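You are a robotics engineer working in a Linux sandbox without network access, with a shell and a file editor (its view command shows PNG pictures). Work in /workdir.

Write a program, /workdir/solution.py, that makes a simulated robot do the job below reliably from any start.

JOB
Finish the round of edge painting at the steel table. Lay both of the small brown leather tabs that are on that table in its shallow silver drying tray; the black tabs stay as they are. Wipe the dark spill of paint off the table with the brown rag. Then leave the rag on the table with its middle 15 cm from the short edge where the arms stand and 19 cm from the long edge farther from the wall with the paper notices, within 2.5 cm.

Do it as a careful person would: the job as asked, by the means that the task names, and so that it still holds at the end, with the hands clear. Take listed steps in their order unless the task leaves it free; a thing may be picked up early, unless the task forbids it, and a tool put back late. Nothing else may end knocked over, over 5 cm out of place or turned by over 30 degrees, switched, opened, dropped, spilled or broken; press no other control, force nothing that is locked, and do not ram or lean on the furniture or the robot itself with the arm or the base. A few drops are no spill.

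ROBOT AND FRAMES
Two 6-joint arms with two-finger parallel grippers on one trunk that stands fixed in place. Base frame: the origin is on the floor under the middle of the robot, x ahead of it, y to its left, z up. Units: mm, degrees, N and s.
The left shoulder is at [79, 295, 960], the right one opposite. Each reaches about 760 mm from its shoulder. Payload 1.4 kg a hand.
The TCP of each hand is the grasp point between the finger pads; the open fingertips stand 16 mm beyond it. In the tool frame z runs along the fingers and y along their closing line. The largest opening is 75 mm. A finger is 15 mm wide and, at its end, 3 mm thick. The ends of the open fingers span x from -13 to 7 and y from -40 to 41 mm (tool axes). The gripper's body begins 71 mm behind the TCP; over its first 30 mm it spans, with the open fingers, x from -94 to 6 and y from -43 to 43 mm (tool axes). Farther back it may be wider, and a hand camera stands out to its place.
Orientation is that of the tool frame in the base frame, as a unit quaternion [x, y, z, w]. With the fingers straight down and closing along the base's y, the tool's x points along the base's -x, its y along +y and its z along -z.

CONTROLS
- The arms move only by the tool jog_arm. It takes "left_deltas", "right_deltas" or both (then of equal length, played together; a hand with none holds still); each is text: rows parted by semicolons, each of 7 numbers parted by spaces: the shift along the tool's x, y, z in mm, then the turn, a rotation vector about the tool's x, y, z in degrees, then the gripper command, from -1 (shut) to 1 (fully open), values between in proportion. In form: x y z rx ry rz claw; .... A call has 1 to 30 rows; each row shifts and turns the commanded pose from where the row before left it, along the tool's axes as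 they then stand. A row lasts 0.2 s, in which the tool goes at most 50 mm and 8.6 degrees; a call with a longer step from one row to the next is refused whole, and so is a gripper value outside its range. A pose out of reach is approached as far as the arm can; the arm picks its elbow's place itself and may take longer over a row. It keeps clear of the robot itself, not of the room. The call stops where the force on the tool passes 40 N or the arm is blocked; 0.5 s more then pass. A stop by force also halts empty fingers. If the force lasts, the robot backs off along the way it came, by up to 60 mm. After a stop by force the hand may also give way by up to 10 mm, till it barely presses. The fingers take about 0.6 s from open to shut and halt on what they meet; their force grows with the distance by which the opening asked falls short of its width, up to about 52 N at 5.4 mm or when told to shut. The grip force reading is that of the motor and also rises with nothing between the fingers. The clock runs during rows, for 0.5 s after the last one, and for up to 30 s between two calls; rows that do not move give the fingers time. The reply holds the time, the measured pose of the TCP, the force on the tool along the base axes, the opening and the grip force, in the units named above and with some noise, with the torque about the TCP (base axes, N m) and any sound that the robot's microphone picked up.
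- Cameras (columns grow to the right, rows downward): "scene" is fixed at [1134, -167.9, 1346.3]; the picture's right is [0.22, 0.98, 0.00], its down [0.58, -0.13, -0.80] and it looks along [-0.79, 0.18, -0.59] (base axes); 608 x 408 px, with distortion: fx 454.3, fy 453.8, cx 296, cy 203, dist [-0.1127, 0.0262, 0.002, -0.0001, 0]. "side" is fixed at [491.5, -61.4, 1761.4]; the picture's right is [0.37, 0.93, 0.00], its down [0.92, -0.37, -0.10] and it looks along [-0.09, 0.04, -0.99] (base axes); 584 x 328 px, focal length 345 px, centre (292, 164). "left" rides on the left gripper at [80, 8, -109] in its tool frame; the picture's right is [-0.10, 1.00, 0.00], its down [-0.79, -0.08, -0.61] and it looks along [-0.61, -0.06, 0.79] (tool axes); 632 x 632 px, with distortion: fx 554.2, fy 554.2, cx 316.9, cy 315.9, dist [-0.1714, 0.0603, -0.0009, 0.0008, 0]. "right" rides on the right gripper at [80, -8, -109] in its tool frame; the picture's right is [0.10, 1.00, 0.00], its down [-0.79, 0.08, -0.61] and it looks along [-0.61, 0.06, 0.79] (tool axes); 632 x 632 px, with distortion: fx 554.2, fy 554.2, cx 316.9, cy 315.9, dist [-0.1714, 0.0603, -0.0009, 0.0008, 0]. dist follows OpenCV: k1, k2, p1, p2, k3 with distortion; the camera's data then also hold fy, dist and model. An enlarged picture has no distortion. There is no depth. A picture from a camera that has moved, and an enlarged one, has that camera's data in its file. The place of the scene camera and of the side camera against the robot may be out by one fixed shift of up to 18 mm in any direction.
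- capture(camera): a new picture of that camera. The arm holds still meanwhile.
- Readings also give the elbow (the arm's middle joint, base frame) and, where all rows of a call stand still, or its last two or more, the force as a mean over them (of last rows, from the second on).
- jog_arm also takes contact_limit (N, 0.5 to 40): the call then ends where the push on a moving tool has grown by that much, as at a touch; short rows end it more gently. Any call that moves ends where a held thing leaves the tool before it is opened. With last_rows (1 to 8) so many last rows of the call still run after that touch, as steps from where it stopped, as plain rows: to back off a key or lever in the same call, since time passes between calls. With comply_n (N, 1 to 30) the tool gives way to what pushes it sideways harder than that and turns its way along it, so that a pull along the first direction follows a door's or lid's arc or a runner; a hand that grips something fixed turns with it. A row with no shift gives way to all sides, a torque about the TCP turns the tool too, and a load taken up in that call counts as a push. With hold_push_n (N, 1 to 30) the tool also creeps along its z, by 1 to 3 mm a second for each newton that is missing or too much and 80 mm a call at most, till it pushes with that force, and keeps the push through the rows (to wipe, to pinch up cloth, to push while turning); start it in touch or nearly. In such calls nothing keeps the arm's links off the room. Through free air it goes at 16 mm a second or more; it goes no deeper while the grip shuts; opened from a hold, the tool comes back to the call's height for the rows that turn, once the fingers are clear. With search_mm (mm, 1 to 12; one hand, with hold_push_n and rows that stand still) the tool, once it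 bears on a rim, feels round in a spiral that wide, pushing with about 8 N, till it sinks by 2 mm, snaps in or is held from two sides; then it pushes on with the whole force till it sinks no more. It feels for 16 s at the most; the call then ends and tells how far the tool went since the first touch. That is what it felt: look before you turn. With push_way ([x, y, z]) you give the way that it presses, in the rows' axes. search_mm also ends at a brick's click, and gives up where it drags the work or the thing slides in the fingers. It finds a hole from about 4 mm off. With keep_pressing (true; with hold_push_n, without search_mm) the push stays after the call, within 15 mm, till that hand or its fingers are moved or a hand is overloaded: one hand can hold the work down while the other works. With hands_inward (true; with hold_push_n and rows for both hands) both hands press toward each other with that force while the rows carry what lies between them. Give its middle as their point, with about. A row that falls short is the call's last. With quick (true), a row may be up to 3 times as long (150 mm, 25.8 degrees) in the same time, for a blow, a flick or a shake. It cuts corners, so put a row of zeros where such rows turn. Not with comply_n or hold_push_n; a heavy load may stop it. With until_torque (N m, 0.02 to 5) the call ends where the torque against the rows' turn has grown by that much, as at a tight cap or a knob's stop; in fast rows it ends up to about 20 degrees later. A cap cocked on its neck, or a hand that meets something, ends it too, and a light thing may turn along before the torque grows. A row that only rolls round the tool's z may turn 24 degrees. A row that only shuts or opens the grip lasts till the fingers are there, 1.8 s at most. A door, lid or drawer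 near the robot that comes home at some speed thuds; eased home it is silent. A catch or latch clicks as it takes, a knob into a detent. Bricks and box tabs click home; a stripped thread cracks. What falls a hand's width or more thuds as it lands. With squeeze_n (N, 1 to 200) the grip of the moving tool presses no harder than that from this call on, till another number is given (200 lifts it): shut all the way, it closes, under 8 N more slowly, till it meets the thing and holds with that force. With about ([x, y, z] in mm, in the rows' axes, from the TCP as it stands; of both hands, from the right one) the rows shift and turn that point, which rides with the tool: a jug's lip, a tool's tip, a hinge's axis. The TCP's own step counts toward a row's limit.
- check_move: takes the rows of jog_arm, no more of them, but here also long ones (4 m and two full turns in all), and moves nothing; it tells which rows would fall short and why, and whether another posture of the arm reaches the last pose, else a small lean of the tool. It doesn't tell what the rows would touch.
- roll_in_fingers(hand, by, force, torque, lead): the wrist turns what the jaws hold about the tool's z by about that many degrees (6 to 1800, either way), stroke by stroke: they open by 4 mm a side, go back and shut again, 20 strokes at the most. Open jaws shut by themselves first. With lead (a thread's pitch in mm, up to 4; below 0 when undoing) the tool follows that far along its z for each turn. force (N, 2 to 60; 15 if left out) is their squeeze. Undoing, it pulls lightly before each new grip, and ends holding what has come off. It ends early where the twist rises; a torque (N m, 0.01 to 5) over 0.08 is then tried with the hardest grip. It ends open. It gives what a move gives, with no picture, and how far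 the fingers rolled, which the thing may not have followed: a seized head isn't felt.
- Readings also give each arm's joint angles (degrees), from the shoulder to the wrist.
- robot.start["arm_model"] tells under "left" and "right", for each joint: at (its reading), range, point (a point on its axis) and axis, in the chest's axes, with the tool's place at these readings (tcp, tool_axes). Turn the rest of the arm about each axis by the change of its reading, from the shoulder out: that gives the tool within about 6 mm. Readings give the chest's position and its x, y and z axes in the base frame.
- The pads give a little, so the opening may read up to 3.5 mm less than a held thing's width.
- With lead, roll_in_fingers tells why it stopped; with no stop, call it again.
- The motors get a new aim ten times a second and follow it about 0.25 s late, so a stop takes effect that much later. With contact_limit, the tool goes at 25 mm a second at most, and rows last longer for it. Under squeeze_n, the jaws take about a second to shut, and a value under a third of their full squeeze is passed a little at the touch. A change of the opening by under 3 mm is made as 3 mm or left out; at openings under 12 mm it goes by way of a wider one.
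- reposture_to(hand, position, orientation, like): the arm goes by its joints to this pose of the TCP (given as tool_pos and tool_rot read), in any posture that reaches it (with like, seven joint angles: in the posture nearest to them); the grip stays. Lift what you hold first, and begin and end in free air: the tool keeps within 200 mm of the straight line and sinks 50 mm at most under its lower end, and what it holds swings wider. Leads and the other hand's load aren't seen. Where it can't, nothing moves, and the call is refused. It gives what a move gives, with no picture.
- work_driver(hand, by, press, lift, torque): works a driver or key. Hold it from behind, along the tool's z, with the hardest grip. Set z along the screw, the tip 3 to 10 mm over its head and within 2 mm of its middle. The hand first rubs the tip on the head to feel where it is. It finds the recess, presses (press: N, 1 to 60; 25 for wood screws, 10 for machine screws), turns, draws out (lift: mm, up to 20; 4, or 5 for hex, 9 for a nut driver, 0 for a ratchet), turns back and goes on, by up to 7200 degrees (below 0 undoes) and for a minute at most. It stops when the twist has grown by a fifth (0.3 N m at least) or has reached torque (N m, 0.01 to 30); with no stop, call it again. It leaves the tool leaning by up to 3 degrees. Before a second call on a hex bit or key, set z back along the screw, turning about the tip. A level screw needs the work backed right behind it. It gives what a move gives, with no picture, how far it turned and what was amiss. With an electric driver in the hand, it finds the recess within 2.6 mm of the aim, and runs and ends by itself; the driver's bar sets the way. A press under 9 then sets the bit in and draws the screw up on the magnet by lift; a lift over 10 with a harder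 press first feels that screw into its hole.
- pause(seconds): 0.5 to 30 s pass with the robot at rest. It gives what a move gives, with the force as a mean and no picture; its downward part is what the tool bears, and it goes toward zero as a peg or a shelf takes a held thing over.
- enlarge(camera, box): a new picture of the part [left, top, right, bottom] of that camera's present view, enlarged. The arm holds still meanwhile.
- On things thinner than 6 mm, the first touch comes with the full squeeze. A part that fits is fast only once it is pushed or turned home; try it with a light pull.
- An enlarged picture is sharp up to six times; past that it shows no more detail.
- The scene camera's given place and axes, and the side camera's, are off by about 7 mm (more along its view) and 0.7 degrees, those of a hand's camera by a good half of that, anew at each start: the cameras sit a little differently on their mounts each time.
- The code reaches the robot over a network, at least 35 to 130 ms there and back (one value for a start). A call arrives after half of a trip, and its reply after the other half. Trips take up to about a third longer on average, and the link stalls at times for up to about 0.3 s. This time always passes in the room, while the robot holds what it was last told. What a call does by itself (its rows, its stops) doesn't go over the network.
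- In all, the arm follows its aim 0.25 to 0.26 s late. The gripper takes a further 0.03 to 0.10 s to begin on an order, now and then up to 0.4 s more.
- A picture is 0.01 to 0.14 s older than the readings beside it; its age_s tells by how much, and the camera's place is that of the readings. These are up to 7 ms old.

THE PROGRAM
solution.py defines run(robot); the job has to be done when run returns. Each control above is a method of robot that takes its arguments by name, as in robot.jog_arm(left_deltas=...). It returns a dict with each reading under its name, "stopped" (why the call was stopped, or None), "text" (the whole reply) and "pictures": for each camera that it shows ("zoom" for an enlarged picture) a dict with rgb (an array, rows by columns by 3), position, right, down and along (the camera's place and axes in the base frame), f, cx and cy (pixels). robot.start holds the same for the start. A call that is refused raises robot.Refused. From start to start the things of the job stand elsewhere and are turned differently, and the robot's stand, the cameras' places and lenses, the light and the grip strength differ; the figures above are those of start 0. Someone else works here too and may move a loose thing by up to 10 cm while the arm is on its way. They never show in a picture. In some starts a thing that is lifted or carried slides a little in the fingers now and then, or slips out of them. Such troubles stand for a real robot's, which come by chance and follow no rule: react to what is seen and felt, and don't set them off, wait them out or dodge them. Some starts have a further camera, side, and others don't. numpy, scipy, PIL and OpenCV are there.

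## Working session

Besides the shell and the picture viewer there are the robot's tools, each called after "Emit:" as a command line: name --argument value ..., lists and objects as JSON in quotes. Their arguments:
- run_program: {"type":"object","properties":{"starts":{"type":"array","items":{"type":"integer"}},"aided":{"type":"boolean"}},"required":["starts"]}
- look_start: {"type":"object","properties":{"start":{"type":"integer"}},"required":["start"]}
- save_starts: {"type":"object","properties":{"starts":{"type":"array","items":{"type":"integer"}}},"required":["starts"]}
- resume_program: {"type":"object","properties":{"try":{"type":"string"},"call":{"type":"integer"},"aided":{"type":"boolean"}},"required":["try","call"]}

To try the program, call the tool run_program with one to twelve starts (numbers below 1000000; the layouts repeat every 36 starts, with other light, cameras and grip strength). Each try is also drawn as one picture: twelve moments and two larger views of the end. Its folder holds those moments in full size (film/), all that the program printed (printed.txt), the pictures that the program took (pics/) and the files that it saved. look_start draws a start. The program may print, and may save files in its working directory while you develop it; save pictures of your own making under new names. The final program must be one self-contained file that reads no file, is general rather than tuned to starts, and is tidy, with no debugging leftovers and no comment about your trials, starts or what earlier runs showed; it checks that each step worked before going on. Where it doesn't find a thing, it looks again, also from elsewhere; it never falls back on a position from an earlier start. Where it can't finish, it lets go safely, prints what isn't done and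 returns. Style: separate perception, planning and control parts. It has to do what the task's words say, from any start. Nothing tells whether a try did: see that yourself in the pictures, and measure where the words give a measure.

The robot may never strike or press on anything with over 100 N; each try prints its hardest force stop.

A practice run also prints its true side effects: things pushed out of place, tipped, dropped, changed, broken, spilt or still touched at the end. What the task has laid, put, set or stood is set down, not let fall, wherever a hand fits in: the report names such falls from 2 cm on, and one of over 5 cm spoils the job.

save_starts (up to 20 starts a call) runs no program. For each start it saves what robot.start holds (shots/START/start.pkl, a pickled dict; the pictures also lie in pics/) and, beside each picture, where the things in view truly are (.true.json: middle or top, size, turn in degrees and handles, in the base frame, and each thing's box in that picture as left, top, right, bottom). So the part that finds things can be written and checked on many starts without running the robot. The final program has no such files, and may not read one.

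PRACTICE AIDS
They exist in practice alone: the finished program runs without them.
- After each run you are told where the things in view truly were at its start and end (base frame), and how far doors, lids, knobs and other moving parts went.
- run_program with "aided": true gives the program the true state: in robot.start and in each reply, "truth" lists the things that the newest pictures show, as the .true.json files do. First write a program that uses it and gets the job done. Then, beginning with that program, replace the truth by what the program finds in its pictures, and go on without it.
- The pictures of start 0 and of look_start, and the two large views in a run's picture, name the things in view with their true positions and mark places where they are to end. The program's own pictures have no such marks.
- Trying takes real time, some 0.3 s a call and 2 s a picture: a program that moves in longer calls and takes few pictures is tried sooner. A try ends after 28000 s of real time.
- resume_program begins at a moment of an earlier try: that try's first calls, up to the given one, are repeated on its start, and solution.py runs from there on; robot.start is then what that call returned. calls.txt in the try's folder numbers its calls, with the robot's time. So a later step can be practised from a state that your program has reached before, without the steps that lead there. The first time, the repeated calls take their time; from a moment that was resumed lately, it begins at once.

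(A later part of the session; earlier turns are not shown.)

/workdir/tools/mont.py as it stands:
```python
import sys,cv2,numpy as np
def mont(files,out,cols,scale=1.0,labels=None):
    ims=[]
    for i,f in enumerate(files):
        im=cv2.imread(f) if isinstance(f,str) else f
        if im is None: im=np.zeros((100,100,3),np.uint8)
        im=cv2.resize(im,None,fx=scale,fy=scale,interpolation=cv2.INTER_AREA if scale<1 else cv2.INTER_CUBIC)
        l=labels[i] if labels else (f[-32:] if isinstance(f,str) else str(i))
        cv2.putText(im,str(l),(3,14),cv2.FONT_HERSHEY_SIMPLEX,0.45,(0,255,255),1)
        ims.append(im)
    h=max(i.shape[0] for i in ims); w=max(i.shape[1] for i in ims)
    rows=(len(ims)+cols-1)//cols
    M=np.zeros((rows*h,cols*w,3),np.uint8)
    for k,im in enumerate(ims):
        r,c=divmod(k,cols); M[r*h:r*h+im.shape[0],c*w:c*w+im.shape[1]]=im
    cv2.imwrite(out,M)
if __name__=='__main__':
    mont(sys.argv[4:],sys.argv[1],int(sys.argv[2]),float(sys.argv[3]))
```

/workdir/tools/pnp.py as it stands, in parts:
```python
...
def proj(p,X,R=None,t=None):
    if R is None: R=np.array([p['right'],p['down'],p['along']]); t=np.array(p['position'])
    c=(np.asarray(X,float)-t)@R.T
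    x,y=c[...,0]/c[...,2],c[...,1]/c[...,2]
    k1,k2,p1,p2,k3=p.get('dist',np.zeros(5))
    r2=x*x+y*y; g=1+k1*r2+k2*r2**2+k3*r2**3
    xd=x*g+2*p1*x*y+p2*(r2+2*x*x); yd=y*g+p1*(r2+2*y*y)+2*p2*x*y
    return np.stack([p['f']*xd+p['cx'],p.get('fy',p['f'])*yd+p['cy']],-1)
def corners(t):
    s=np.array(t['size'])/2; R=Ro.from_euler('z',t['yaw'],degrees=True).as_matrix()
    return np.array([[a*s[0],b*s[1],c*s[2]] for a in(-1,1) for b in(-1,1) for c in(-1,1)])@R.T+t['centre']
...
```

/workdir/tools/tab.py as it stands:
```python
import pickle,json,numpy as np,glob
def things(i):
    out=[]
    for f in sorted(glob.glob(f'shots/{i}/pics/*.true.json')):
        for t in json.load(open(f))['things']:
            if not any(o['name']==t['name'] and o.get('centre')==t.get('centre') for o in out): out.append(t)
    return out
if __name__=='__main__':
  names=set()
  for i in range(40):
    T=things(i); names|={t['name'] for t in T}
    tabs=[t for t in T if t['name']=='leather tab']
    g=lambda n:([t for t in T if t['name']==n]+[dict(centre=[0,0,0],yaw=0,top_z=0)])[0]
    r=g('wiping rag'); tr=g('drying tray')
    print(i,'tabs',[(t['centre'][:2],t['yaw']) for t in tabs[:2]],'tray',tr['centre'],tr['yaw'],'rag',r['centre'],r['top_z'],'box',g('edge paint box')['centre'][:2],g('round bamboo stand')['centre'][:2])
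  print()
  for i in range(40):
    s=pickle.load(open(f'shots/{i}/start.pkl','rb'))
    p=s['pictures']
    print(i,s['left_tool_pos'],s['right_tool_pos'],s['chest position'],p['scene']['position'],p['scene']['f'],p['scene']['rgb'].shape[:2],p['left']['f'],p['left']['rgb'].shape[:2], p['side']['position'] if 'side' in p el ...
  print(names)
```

View /workdir/view/b.png

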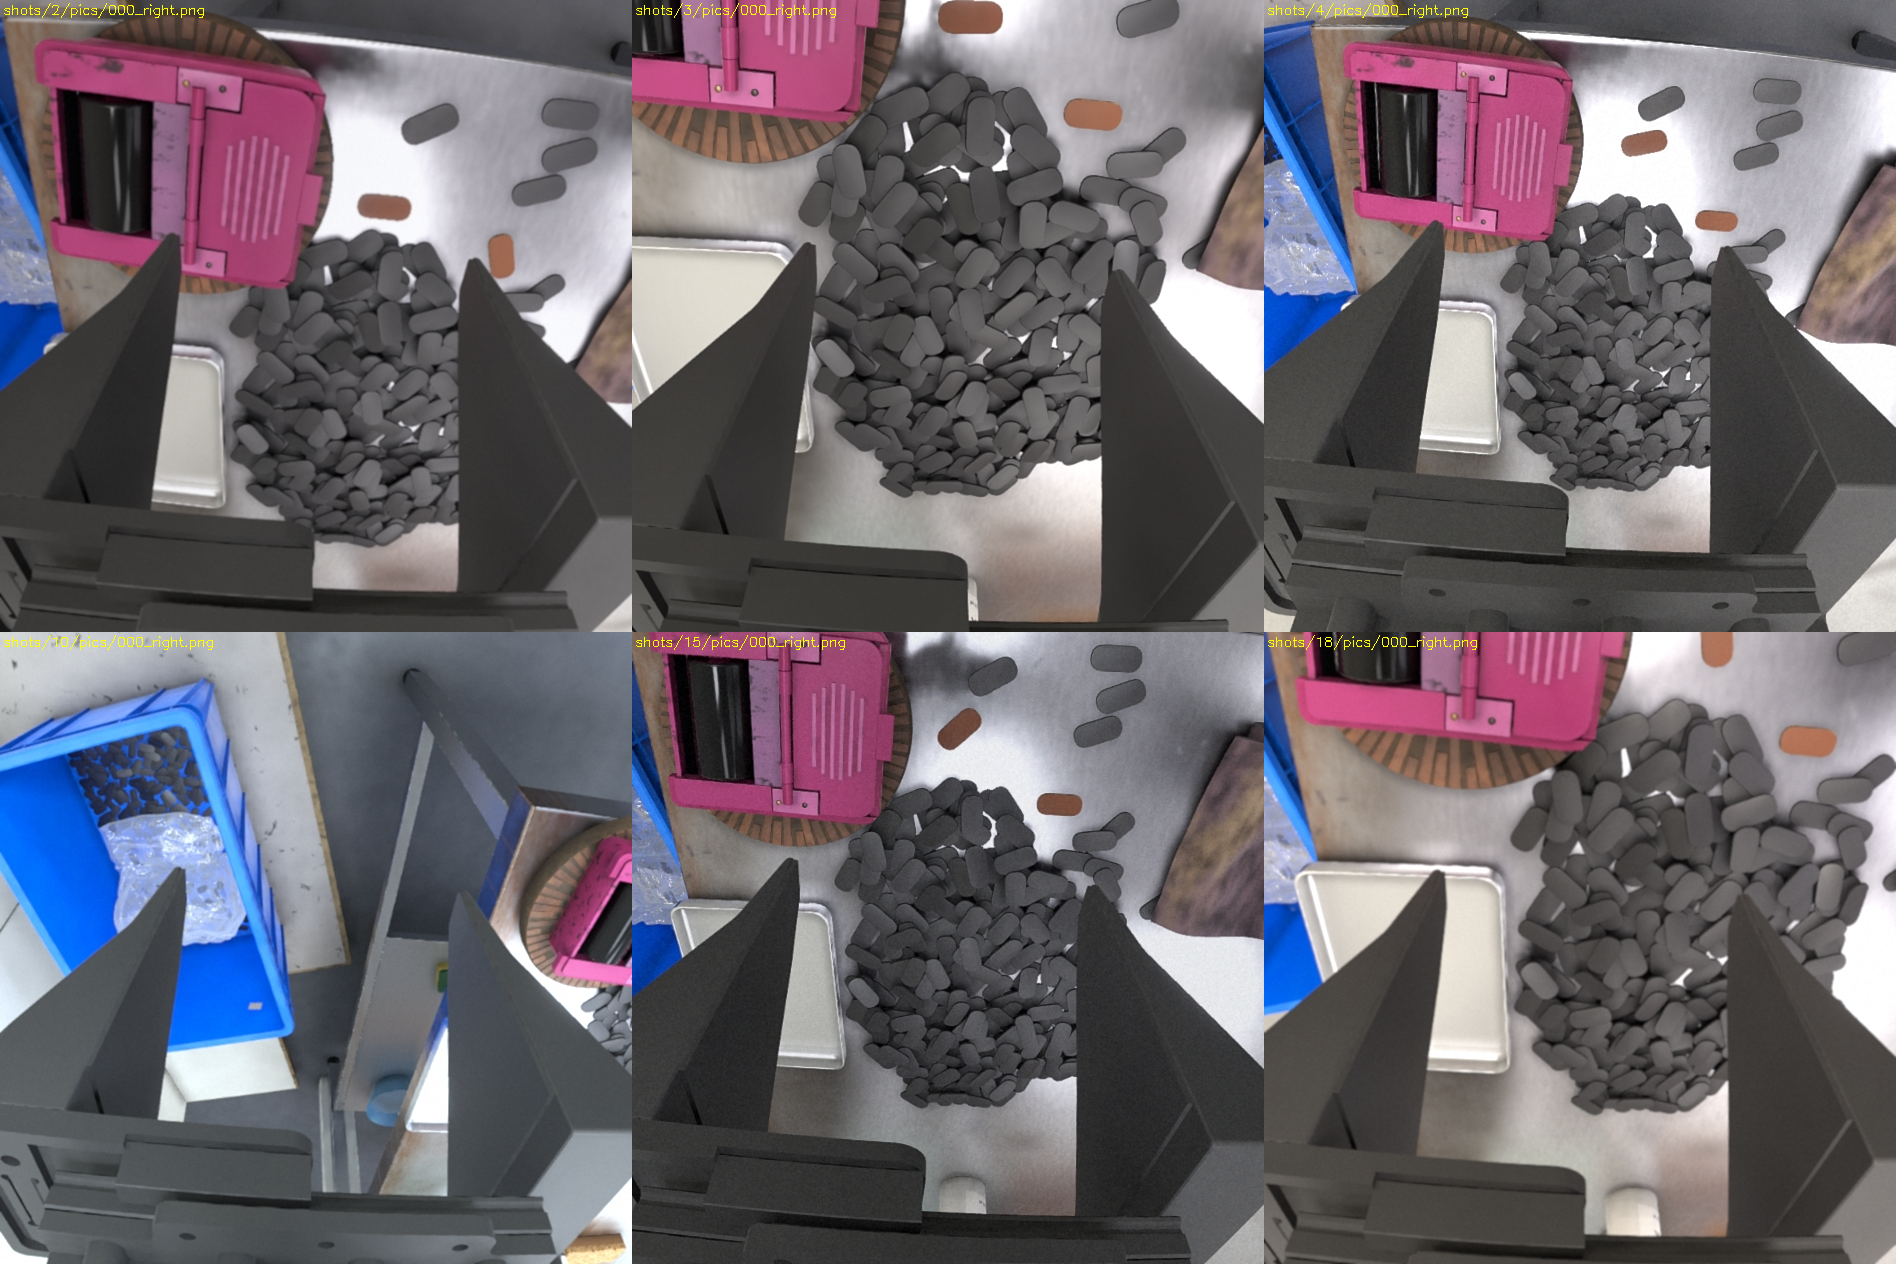

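```bash
cd /workdir; cat > tools/geo.py <<'E'
import pickle,json,numpy as np,cv2,sys
sys.path.insert(0,'/workdir/tools')
from pnp import proj,corners
from mont import mont
from tab import things
def top(p,x0=200,x1=800,y0=-400,y1=600,z=750,s=1.0):
    xs=np.arange(x0,x1,1/s); ys=np.arange(y0,y1,1/s)
    X,Y=np.meshgrid(xs,ys,indexing='ij')
    P=np.stack([X,Y,np.full_like(X,z)],-1)
    u=proj(p,P).astype(np.float32)
    c=(P-p['position'])@np.array([p['right'],p['down'],p['along']]).T
    bad=(c[...,2]<=0)|(np.hypot(c[...,0],c[...,1])>1.2*c[...,2])
    u[bad]=-10
    return cv2.remap(p['rgb'][...,::-1].copy(),u[...,0],u[...,1],cv2.INTER_CUBIC)
def overlay(im,T,x0=200,y0=-400,s=1.0):
    f=lambda P:(int(round((P[1]-y0)*s)),int(round((P[0]-x0)*s)))
    for t in T:
        if t['name'] in('leather tab','drying tray'):
            c=corners(t)[[0,2,6,4]]
            cv2.polylines(im,[np.array([f(k) for k in c])],True,(0,255,0),1)
        if t['name']=='wiping rag':
            cv2.polylines(im,[np.array([f(k) for k in t['corners']])],True,(0,255,255),1); cv2.circle(im,f(t['centre']),3,(0,255,255),-1)
            ox,oy=t['centre'][0]-436,t['centre'][1]-143
            cv2.polylines(im,[np.array([f(k) for k in[(900,-300+oy),(300+ox,-300+oy),(300+ox,460+oy),(900,460+oy)]])],False,(0,0,255),1)
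    return im
def load(i): return pickle.load(open(f'/workdir/shots/{i}/start.pkl','rb'))
E
python3 -c "
import sys; sys.path.insert(0,'tools')
from geo import *
ims=[]
for i in(0,1,3):
    s=load(i)
    for c in('scene','left','right'):
        ims.append(overlay(top(s['pictures'][c]),things(i)))
mont(ims,'view/a.png',3,0.66)
"
```

```text
(no output)
```

View /workdir/view/a.png

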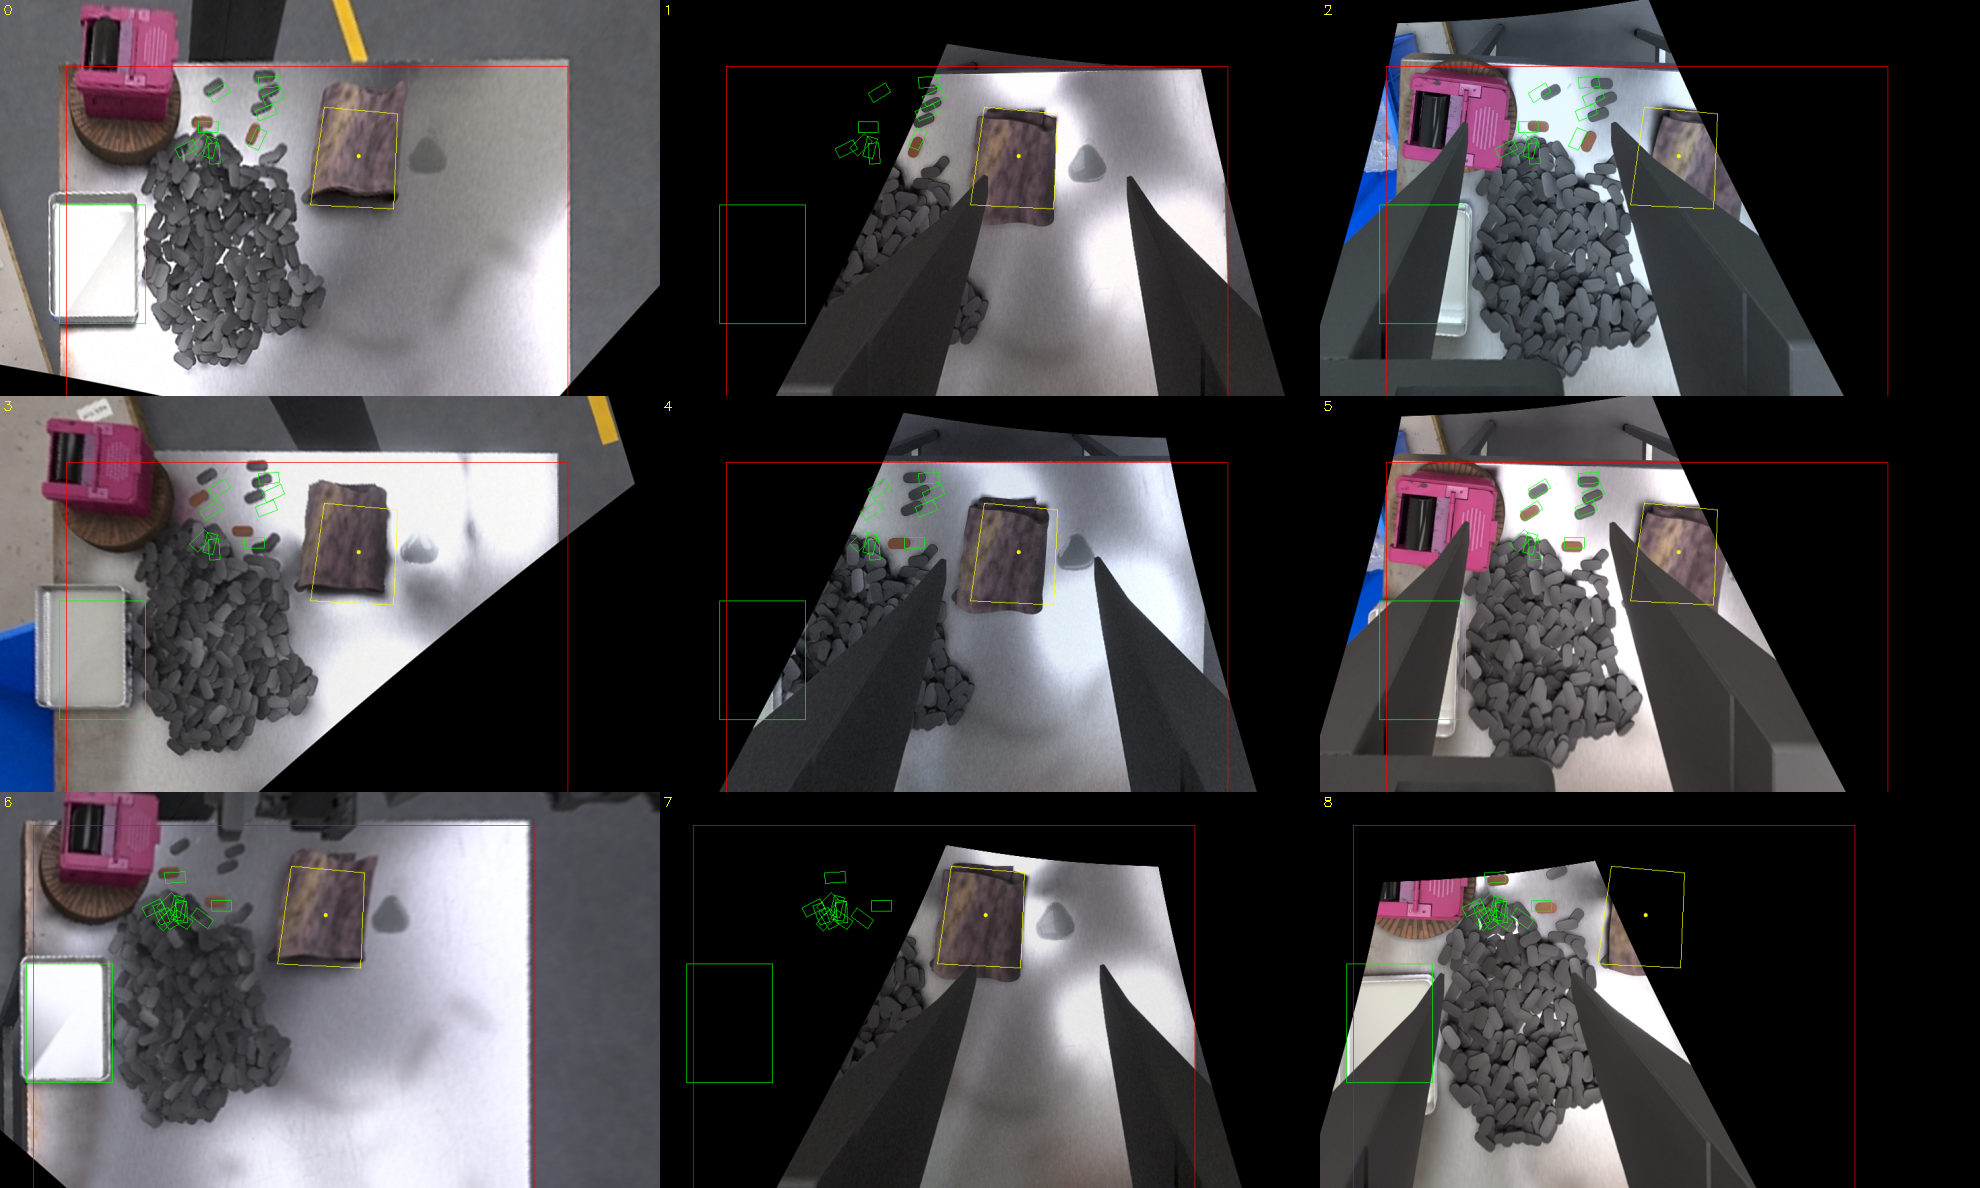

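```bash
cd /workdir; mkdir -p exp; cat > exp/base.py <<'E'
import numpy as np, cv2, pickle, time
from scipy.spatial.transform import Rotation as Ro
np.set_printoptions(precision=1,suppress=True,linewidth=200)
DOWN=Ro.from_quat([0,1,0,0])
def ori(yaw=0,pitch=0,roll=0):
    return Ro.from_euler('z',yaw,degrees=True)*Ro.from_euler('y',pitch,degrees=True)*Ro.from_euler('x',roll,degrees=True)*DOWN
LOG=[]
class Arm:
    def __init__(s,robot,side):
        s.r=robot; s.side=side; s.read(robot.start); s.cp=s.p.copy(); s.cR=s.R; s.claw=1.0
    def read(s,rep):
        s.rep=rep; k=s.side
        s.p=np.array(rep[k+'_tool_pos']); s.R=Ro.from_quat(rep[k+'_tool_rot']); s.F=np.array(rep[k+'_wrist_force']); s.gap=rep[k+'_finger_gap']; s.gf=rep[k+'_grip_force']; s.q=np.array(rep[k+'_joint angles'])
    def rows(s,p,R,claw,step=40,ang=8,hold=0):
        d=p-s.cp; rv=(s.cR.inv()*R).as_rotvec()
        n=max(1,int(np.ceil(max(np.linalg.norm(d)/step,np.degrees(np.linalg.norm(rv))/ang))))
        out=[]; Rk=s.cR
        for i in range(n):
            out.append(list(Rk.inv().apply(d/n))+list(np.degrees(rv/n))+[claw]); Rk=Rk*Ro.from_rotvec(rv/n)
        out+=[[0]*6+[claw]]*hold
        return out
    def jog(s,rows,tag='',**kw):
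        txt='; '.join(' '.join(f'{v:.3f}' for v in r) for r in rows)
        rep=s.r.jog_arm(**{s.side+'_deltas':txt},**kw); s.read(rep); return rep
    def show(s,tag=''):
        print(f"{tag:10s} t={s.rep['t']:.1f} p={s.p} err={s.p-s.cp} rerr={np.degrees((s.R*s.cR.inv()).as_rotvec())} F={s.F} gap={s.gap} gf={s.gf} q={s.q} stop={s.rep['stopped']}")
    def go(s,p=None,R=None,claw=None,step=40,hold=0,tag='go',**kw):
        p=s.cp if p is None else np.array(p,float); R=s.cR if R is None else R
        if claw is not None: s.claw=claw
        rows=s.rows(p,R,s.claw,step,hold=hold)
        for i in range(0,len(rows),30): rep=s.jog(rows[i:i+30],**kw)
        s.cp=p; s.cR=R; s.show(tag); return rep
    def snap(s,tag='',cam=None):
        rep=s.r.capture(camera=cam or s.side); s.read(rep); LOG.append((tag,rep)); return rep
def dump(): pickle.dump(LOG,open('log.pkl','wb'))
E
cat > exp/e1.py <<'E'
def run(robot):
    print(robot.start['truth'][:2] if 'truth' in robot.start else None)
    a=Arm(robot,'right')
    t0=time.time()
    rep=a.go([340,-60,950],ori()); print(rep['text']); print(rep.keys(), list(rep['pictures']))
    a.go(hold=3); a.go(hold=3)
    a.snap('a')
    for g in(0.3,-0.2,-0.5,-1):
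        a.go(claw=g,hold=3); a.snap(f'g{g}')
    a.go([380,-40,880],ori(),claw=-0.2,hold=2); a.snap('b')
    a.go([385,-40,820],ori(),hold=2); a.snap('c')
    a.go([385,-40,790],ori(),hold=2); a.snap('d')
    rep=a.go([385,-40,740],ori(),step=3,contact_limit=4); print(rep['text'])
    a.go(hold=3); a.snap('e')
    a.jog([[0,0,-30,0,0,0,a.claw]]); a.show('up30')
    a.cp=a.p.copy()
    for y in(45,90,-45,-90):
        a.go([385,-40,860],ori(y),hold=2); a.snap(f'y{y}')
    print(time.time()-t0)
    dump()
E
cat exp/base.py exp/e1.py > solution.py
```

```text
(no output)
```

Emit:
run_program --starts '[0]' --aided true

```text
start 0: the program crashed; ended at 4 s after 4 calls; force stops 0; side effects: none; picture: runs/004_start0/film.png
truly, at the start (base frame, mm): leather tab middle [392.0, -85.0, 751.0], turned -90.0 degrees; drying tray middle [600.0, -245.0, 758.0], turned 0.0 degrees; leather tab middle [410.0, -10.0, 751.0], turned 156.0 degrees; wiping rag middle [436.0, 143.0, 760.0], its own corners [[357.0, 187.0, 759.0], [362.0, 91.0, 762.0], [510.0, 70.0, 757.0], [502.0, 163.0, 760.0]], 39% lying open; pink paint box flap middle [364.0, -152.0, 807.0], turned to -0.0 degrees (shut 0.0, open 115.0); edge paint box middle [360.0, -194.0, 788.0], turned -95.0 degrees; pink box roller middle [358.0, -224.0, 794.0], turned to 0.0 degrees (shut 0.0, open 360.0); leather tab middle [340.0, -68.0, 751.0], turned -58.0 degrees; leather tab middle [324.0, 7.0, 751.0], turned -88.0 degrees; leather tab middle [347.0, 14.0, 751.0], turned -66.0 degrees; round bamboo stand middle [374.0, -199.0, 759.0], turned -90.0 degrees; leather tab middle [370.0, 3.0, 751.0], turned -68.0 degrees; leather tab middle [419.0, -96.0, 754.0], turned -45.0 degrees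; leather tab middle [425.0, -118.0, 755.0], turned -63.0 degrees; leather tab middle [423.0, -82.0, 753.0], turned -13.0 degrees; leather tab middle [432.0, -76.0, 759.0], turned 2.0 degrees
truly, at the end (base frame, mm): leather tab middle [392.0, -85.0, 751.0], turned -90.0 degrees; drying tray middle [600.0, -245.0, 758.0], turned 0.0 degrees; leather tab middle [410.0, -10.0, 751.0], turned 156.0 degrees; wiping rag middle [436.0, 143.0, 760.0], its own corners [[357.0, 187.0, 759.0], [362.0, 91.0, 762.0], [510.0, 70.0, 757.0], [502.0, 163.0, 760.0]], 39% lying open; pink paint box flap middle [364.0, -152.0, 807.0], turned to -0.0 degrees (shut 0.0, open 115.0); leather tab middle [340.0, -68.0, 751.0], turned -58.0 degrees; edge paint box middle [360.0, -194.0, 788.0], turned -95.0 degrees; leather tab middle [324.0, 7.0, 751.0], turned -88.0 degrees; leather tab middle [370.0, 3.0, 751.0], turned -68.0 degrees; leather tab middle [432.0, -76.0, 759.0], turned 2.0 degrees; leather tab middle [419.0, -96.0, 754.0], turned -45.0 degrees; leather tab middle [347.0, 14.0, 751.0], turned -66.0 degrees; leather tab middle [429.0, -78.0, 755.0], turned -7.0 degrees; leather tab middle [426.0, -52.0, 754.0], turned 37.0 degrees; leather tab middle [423.0, -82.0, 753.0], turned -13.0 degrees; leather tab middle [427.0, -58.0, 751.0], turned 51.0 degrees
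truly, parts that move: pink paint box flap turns from 0 (shut) to 115 (open) degrees: -0 at the start, -0 to -0 on the way, -0 at the end; pink box roller turns from 0 (shut) to 360 (open) degrees: 0 at the start, 0 to 0 on the way, 0 at the end
60.6 949.2] err=[-4.  -0.6 -0.8] rerr=[-0.1 -0.1 -0.1] F=[-6.1 -2.7 -3.2] gap=75.1 gf=0.1 q=[36.9 28.9  0.  75.3 75.8 90.2 36.9] stop=None
t: 1.2
left_tool_pos: [329.1, 220.9, 1000.1]
left_tool_rot: [-0.001, 1.0, 0.003, 0.003]
left_wrist_force: [0.2, 0.3, -0.4]
left_wrist_torque: [0.04, -0.01, 0.01]
left_finger_gap: 75.1
left_grip_force: 0.1
left_joint angles: [14.4, 11.0, 0.0, 87.9, 80.8, 90.4, 14.5]
left_elbow: [128.1, 283.0, 1219.0]
right_tool_pos: [336.0, -60.6, 949.2]
right_tool_rot: [0.001, 1.0, -0.001, 0.001]
right_wrist_force: [-6.1, -2.7, -3.2]
right_wrist_torque: [-0.03, 0.02, -0.02]
right_finger_gap: 75.1
right_grip_force: 0.1
right_joint angles: [36.9, 28.9, 0.0, 75.3, 75.8, 90.2, 36.9]
right_elbow: [178.1, -211.2, 1191.1]
right joints allow a turn about the tool's z of: [80.0, -160.0]
chest position: [0.1, -0.1, 960.0]
chest axes: [[1.0, 0.0, 0.0], [0.0, 1.0, 0.0], [0.0, 0.0, 1.0]]
dict_keys(['stopped', 'text', 't', 'left_tool_pos', 'left_tool_rot', 'left_wrist_force', 'left_wrist_torque', 'left_finger_gap', 'left_grip_force', 'left_joint angles', 'left_elbow', 'right_tool_pos', 'right_tool_rot', 'right_wrist_force', 'right_wrist_torque', 'right_finger_gap', 'right_grip_force', 'right_joint angles', 'right_elbow', "right joints allow a turn about the tool's z of", 'chest position', 'chest axes', 'truth', 'pictures']) []
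go         t=2.6 p=[336.3 -60.6 949.1] err=[-3.7 -0.6 -0.9] rerr=[-0.1 -0.2 -0.1] F=[-3.5 -2.8 -0.8] gap=75.1 gf=0.3 q=[36.9 28.9  0.  75.3 75.8 90.2 36.9] stop=None
go         t=4.0 p=[336.4 -60.6 949.1] err=[-3.6 -0.6 -0.9] rerr=[-0.1 -0.2 -0.1] F=[-3.2 -2.4 -1.9] gap=75.1 gf=0.0 q=[36.8 28.9  0.  75.3 75.8 90.2 36.9] stop=None
Traceback (most recent call last):
  File "solution.py", line 42, in run
    a.snap('a')
    ~~~~~~^^^^^
  File "solution.py", line 34, in snap
    rep=s.r.capture(camera=cam or s.side); s.read(rep); LOG.append((tag,rep)); return rep
                                           ~~~~~~^^^^^
  File "solution.py", line 13, in read
    s.p=np.array(rep[k+'_tool_pos']); s.R=Ro.from_quat(rep[k+'_tool_rot']); s.F=np.array(rep[k+'_wrist_force']); s.gap=rep[k+'_finger_gap']; s.gf=rep[k+'_grip_force']; s.q=np.array(rep[k+'_joint angles'])
                 ~~~^^^^^^^^^^^^^^^
KeyError: 'right_tool_pos'
```

```bash
cd /workdir; sed -i "s/rep=s.r.capture(camera=cam or s.side); s.read(rep); LOG.append((tag,rep)); return rep/rep=s.r.capture(camera=cam or s.side); LOG.append((tag,{**s.rep,**rep})); return rep/" exp/base.py; cat exp/base.py exp/e1.py > solution.py
```

```text
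(no output)
```

Emit:
run_program --starts '[0]' --aided true

```text
start 0: the program ran to its end; ended at 31 s after 30 calls; force stops 0; side effects: none; picture: runs/005_start0/film.png
truly, at the start (base frame, mm): leather tab middle [392.0, -85.0, 751.0], turned -90.0 degrees; drying tray middle [600.0, -245.0, 758.0], turned 0.0 degrees; leather tab middle [410.0, -10.0, 751.0], turned 156.0 degrees; wiping rag middle [436.0, 143.0, 760.0], its own corners [[357.0, 187.0, 759.0], [362.0, 91.0, 762.0], [510.0, 70.0, 757.0], [502.0, 163.0, 760.0]], 39% lying open; pink paint box flap middle [364.0, -152.0, 807.0], turned to -0.0 degrees (shut 0.0, open 115.0); edge paint box middle [360.0, -194.0, 788.0], turned -95.0 degrees; pink box roller middle [358.0, -224.0, 794.0], turned to 0.0 degrees (shut 0.0, open 360.0); leather tab middle [340.0, -68.0, 751.0], turned -58.0 degrees; leather tab middle [324.0, 7.0, 751.0], turned -88.0 degrees; leather tab middle [347.0, 14.0, 751.0], turned -66.0 degrees; round bamboo stand middle [374.0, -199.0, 759.0], turned -90.0 degrees; leather tab middle [370.0, 3.0, 751.0], turned -68.0 degrees; leather tab middle [419.0, -96.0, 754.0], turned -45.0 degrees; leather tab middle [425.0, -118.0, 755.0], turned -63.0 degrees; leather tab middle [423.0, -82.0, 753.0], turned -13.0 degrees; leather tab middle [432.0, -76.0, 759.0], turned 2.0 degrees
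truly, at the end (base frame, mm): leather tab middle [392.0, -85.0, 751.0], turned -90.0 degrees; drying tray middle [600.0, -245.0, 758.0], turned 0.0 degrees; leather tab middle [410.0, -10.0, 751.0], turned 156.0 degrees; wiping rag middle [436.0, 143.0, 760.0], its own corners [[357.0, 187.0, 759.0], [362.0, 91.0, 762.0], [510.0, 70.0, 757.0], [502.0, 163.0, 760.0]], 39% lying open; leather tab middle [426.0, -52.0, 754.0], turned 37.0 degrees; leather tab middle [432.0, -76.0, 759.0], turned 2.0 degrees; leather tab middle [441.0, -45.0, 758.0], turned 54.0 degrees; leather tab middle [427.0, -58.0, 751.0], turned 51.0 degrees; leather tab middle [429.0, -78.0, 755.0], turned -7.0 degrees; leather tab middle [423.0, -82.0, 753.0], turned -13.0 degrees; leather tab middle [443.0, -75.0, 756.0], turned 56.0 degrees; leather tab middle [419.0, -96.0, 754.0], turned -45.0 degrees; leather tab middle [370.0, 3.0, 751.0], turned -68.0 degrees; leather tab middle [462.0, -42.0, 761.0], turned -64.0 degrees; leather tab middle [340.0, -68.0, 751.0], turned -58.0 degrees; pink paint box flap middle [364.0, -152.0, 807.0], turned to -0.0 degrees (shut 0.0, open 115.0)
truly, parts that move: pink paint box flap turns from 0 (shut) to 115 (open) degrees: -0 at the start, -0 to -0 on the way, -0 at the end; pink box roller turns from 0 (shut) to 360 (open) degrees: 0 at the start, 0 to 0 on the way, 0 at the end
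=29.9 gf=0.1 q=[35.4 45.9  0.  75.5 57.6 90.2 35.5] stop=None
go         t=15.2 p=[385.9 -37.8 795.4] err=[0.9 2.2 5.4] rerr=[ 0.2 -0.7 -0.1] F=[ 0.  -0.5  1.7] gap=29.9 gf=0.0 q=[35.4 48.6  0.  78.  52.7 90.2 35.5] stop=None
go         t=17.8 p=[385.2 -37.6 771.3] err=[ 0.2  2.4 31.3] rerr=[ 0.1 -0.6  0. ] F=[0.8 0.2 0.8] gap=29.9 gf=0.1 q=[35.5 51.1  0.  79.5 48.9 90.2 35.5] stop=stopped in row 10 (right hand): the force on the tool changed by as much as was asked; the commanded pose now lies on the row's line, as far along as the tool got
t: 17.8
left_tool_pos: [329.1, 220.9, 1000.1]
left_tool_rot: [-0.001, 1.0, 0.003, 0.003]
left_wrist_force: [0.4, 0.3, 0.1]
left_wrist_torque: [-0.03, -0.02, 0.01]
left_finger_gap: 75.1
left_grip_force: 0.1
left_joint angles: [14.4, 11.0, 0.0, 87.9, 80.8, 90.4, 14.5]
left_elbow: [128.1, 283.0, 1219.0]
right_tool_pos: [385.2, -37.6, 771.3]
right_tool_rot: [0.0, 1.0, 0.001, 0.005]
right_wrist_force: [0.8, 0.2, 0.8]
right_wrist_torque: [-0.01, 0.0, -0.01]
right_finger_gap: 29.9
right_grip_force: 0.1
right_joint angles: [35.5, 51.1, 0.0, 79.5, 48.9, 90.2, 35.5]
right_elbow: [244.0, -169.1, 1126.0]
right joints allow a turn about the tool's z of: [80.0, -160.0]
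chest position: [0.1, -0.1, 960.0]
chest axes: [[1.0, 0.0, 0.0], [0.0, 1.0, 0.0], [0.0, 0.0, 1.0]]
stopped in row 10 (right hand): the force on the tool changed by as much as was asked; the commanded pose now lies on the row's line, as far along as the tool got
go         t=19.2 p=[383.8 -39.7 771.8] err=[-1.2  0.3 31.8] rerr=[-0.1  0.   0. ] F=[-1.6 -0.7 -0.4] gap=29.9 gf=0.1 q=[35.3 51.1  0.  79.5 49.4 90.1 35.3] stop=None
up30       t=20.1 p=[380.7 -42.2 795.7] err=[-4.3 -2.2 55.7] rerr=[-0.7  0.8  0. ] F=[ 3.8  2.  -2.6] gap=29.9 gf=0.0 q=[35.3 48.8  0.  78.  54.2 90.1 35.3] stop=None
go         t=22.3 p=[388.1 -38.9 860.8] err=[3.1 1.1 0.8] rerr=[-0.6  0.5 -0.3] F=[ 0.1 -0.6 -1.8] gap=29.9 gf=0.0 q=[39.1 48.2  0.  63.6 69.  90.1 -5.5] stop=None
go         t=24.6 p=[388.5 -40.1 862.4] err=[ 3.5 -0.1  2.4] rerr=[-0.5  0.5 -0.5] F=[ 2.1  1.3 -1.2] gap=29.9 gf=0.0 q=[ 42.7  44.    0.   70.7  66.   90.1 -46.8] stop=None
go         t=29.1 p=[388.  -37.  862.9] err=[3.  3.  2.9] rerr=[-0.5  0.8  0.7] F=[ 3.9  2.3 -1.5] gap=29.9 gf=0.1 q=[32.9 39.3  0.  78.4 63.2 90.  77.2] stop=None
go         t=31.0 p=[389.6 -38.9 863.8] err=[4.6 1.1 3.8] rerr=[-0.5  0.8  5.7] F=[ 4.7  2.2 -0.4] gap=29.9 gf=0.0 q=[ 33.1  32.6   0.   89.1  59.2  90.  117.4] stop=None
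23.964999437332153
```

```bash
cd /workdir; cat runs/005_start0/printed.txt | grep -v '^left\|^right\|^chest'; ls runs/005_start0 runs/005_start0/*/; cat runs/005_start0/calls.txt | head -20; python3 tools/mont.py view/b.png 4 0.75 runs/005_start0/pics/0*_right.png
```

```text
[{'name': 'leather tab', 'centre': [392.0, -85.0, 751.0], 'size': [31.0, 16.0, 2.0], 'yaw': -90.0, 'tilt': 0, 'foot_top_z': [750.0, 752.0]}, {'name': 'drying tray', 'centre': [600.0, -245.0, 758.0], 'size': [180.0, 130.0, 16.0], 'yaw': 0.0, 'tilt': 0, 'foot_top_z': [750.0, 766.0]}]
go         t=1.2 p=[336.  -60.6 949.2] err=[-4.  -0.6 -0.8] rerr=[-0.1 -0.1 -0.1] F=[-6.1 -2.7 -3.2] gap=75.1 gf=0.1 q=[36.9 28.9  0.  75.3 75.8 90.2 36.9] stop=None
t: 1.2
dict_keys(['stopped', 'text', 't', 'left_tool_pos', 'left_tool_rot', 'left_wrist_force', 'left_wrist_torque', 'left_finger_gap', 'left_grip_force', 'left_joint angles', 'left_elbow', 'right_tool_pos', 'right_tool_rot', 'right_wrist_force', 'right_wrist_torque', 'right_finger_gap', 'right_grip_force', 'right_joint angles', 'right_elbow', "right joints allow a turn about the tool's z of", 'chest position', 'chest axes', 'truth', 'pictures']) []
go         t=2.6 p=[336.3 -60.6 949.1] err=[-3.7 -0.6 -0.9] rerr=[-0.1 -0.2 -0.1] F=[-3.5 -2.8 -0.8] gap=75.1 gf=0.3 q=[36.9 28.9  0.  75.3 75.8 90.2 36.9] stop=None
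go         t=4.0 p=[336.4 -60.6 949.1] err=[-3.6 -0.6 -0.9] rerr=[-0.1 -0.2 -0.1] F=[-3.2 -2.4 -1.9] gap=75.1 gf=0.0 q=[36.8 28.9  0.  75.3 75.8 90.2 36.9] stop=None
go         t=5.7 p=[336.7 -60.3 948.7] err=[-3.3 -0.3 -1.3] rerr=[-0.1 -0.2 -0.1] F=[-2.9 -1.7 -1. ] gap=49.0 gf=0.0 q=[36.9 28.9  0.  75.2 75.7 90.2 36.9] stop=None
go         t=7.3 p=[336.6 -60.  948.8] err=[-3.4  0.  -1.2] rerr=[-0.1 -0.3  0. ] F=[-1.5  0.3  0.9] gap=29.9 gf=0.0 q=[36.9 28.9  0.  75.2 75.7 90.2 36.9] stop=None
go         t=9.0 p=[336.7 -60.2 948.7] err=[-3.3 -0.2 -1.3] rerr=[-0.1 -0.2 -0.1] F=[-3.2 -1.8 -1. ] gap=19.1 gf=0.1 q=[36.9 28.9  0.  75.2 75.7 90.2 36.9] stop=None
go         t=10.7 p=[336.6 -59.9 948.7] err=[-3.4  0.1 -1.3] rerr=[-0.1 -0.3  0. ] F=[-1.3 -0.3  0.8] gap=0.0 gf=40.0 q=[36.9 28.9  0.  75.2 75.7 90.2 36.9] stop=None
go         t=12.4 p=[378.1 -39.7 881.4] err=[-1.9  0.3  1.4] rerr=[ 0.  -0.3 -0.1] F=[-5.3 -2.8 -1.7] gap=29.9 gf=0.1 q=[35.8 41.6  0.  70.3 67.9 90.2 35.9] stop=None
go         t=13.9 p=[386.2 -37.4 826. ] err=[1.2 2.6 6. ] rerr=[ 0.3 -0.9 -0.1] F=[-1.2 -0.2  2.1] gap=29.9 gf=0.1 q=[35.4 45.9  0.  75.5 57.6 90.2 35.5] stop=None
go         t=15.2 p=[385.9 -37.8 795.4] err=[0.9 2.2 5.4] rerr=[ 0.2 -0.7 -0.1] F=[ 0.  -0.5  1.7] gap=29.9 gf=0.0 q=[35.4 48.6  0.  78.  52.7 90.2 35.5] stop=None
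go         t=17.8 p=[385.2 -37.6 771.3] err=[ 0.2  2.4 31.3] rerr=[ 0.1 -0.6  0. ] F=[0.8 0.2 0.8] gap=29.9 gf=0.1 q=[35.5 51.1  0.  79.5 48.9 90.2 35.5] stop=stopped in row 10 (right hand): the force on the tool changed by as much as was asked; the commanded pose now lies on the row's line, as far along as the tool got
t: 17.8
stopped in row 10 (right hand): the force on the tool changed by as much as was asked; the commanded pose now lies on the row's line, as far along as the tool got
go         t=19.2 p=[383.8 -39.7 771.8] err=[-1.2  0.3 31.8] rerr=[-0.1  0.   0. ] F=[-1.6 -0.7 -0.4] gap=29.9 gf=0.1 q=[35.3 51.1  0.  79.5 49.4 90.1 35.3] stop=None
up30       t=20.1 p=[380.7 -42.2 795.7] err=[-4.3 -2.2 55.7] rerr=[-0.7  0.8  0. ] F=[ 3.8  2.  -2.6] gap=29.9 gf=0.0 q=[35.3 48.8  0.  78.  54.2 90.1 35.3] stop=None
go         t=22.3 p=[388.1 -38.9 860.8] err=[3.1 1.1 0.8] rerr=[-0.6  0.5 -0.3] F=[ 0.1 -0.6 -1.8] gap=29.9 gf=0.0 q=[39.1 48.2  0.  63.6 69.  90.1 -5.5] stop=None
go         t=24.6 p=[388.5 -40.1 862.4] err=[ 3.5 -0.1  2.4] rerr=[-0.5  0.5 -0.5] F=[ 2.1  1.3 -1.2] gap=29.9 gf=0.0 q=[ 42.7  44.    0.   70.7  66.   90.1 -46.8] stop=None
go         t=29.1 p=[388.  -37.  862.9] err=[3.  3.  2.9] rerr=[-0.5  0.8  0.7] F=[ 3.9  2.3 -1.5] gap=29.9 gf=0.1 q=[32.9 39.3  0.  78.4 63.2 90.  77.2] stop=None
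go         t=31.0 p=[389.6 -38.9 863.8] err=[4.6 1.1 3.8] rerr=[-0.5  0.8  5.7] F=[ 4.7  2.2 -0.4] gap=29.9 gf=0.0 q=[ 33.1  32.6   0.   89.1  59.2  90.  117.4] stop=None
23.964999437332153
runs/005_start0:
calls.txt
film
film.png
log.pkl
pics
printed.txt
solution.py

runs/005_start0/film/:
00_0s.png
01_6s.png
02_6s.png
03_11s.png
04_11s.png
05_18s.png
06_18s.png
07_25s.png
08_25s.png
09_31s.png
10_31s.png
11_31s.png

runs/005_start0/pics/:
000_left.json
000_left.png
000_right.json
000_right.png
000_scene.json
000_scene.png
000_side.json
000_side.png
004_right.json
004_right.png
007_right.json
007_right.png
009_right.json
009_right.png
011_right.json
011_right.png
014_right.json
014_right.png
016_right.json
016_right.png
018_right.json
018_right.png
020_right.json
020_right.png
024_right.json
024_right.png
027_right.json
027_right.png
030_right.json
030_right.png
032_right.json
032_right.png
035_right.json
035_right.png
1 1.2 s jog_arm
2 2.6 s jog_arm
3 4.0 s jog_arm
4 4.1 s capture
5 5.7 s jog_arm
6 5.7 s capture
7 7.3 s jog_arm
8 7.4 s capture
9 9.0 s jog_arm
10 9.1 s capture
11 10.7 s jog_arm
12 10.8 s capture
13 12.4 s jog_arm
14 12.5 s capture
15 13.9 s jog_arm
16 14.0 s capture
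17 15.2 s jog_arm
18 15.2 s capture
19 17.8 s jog_arm
20 19.2 s jog_arm
```

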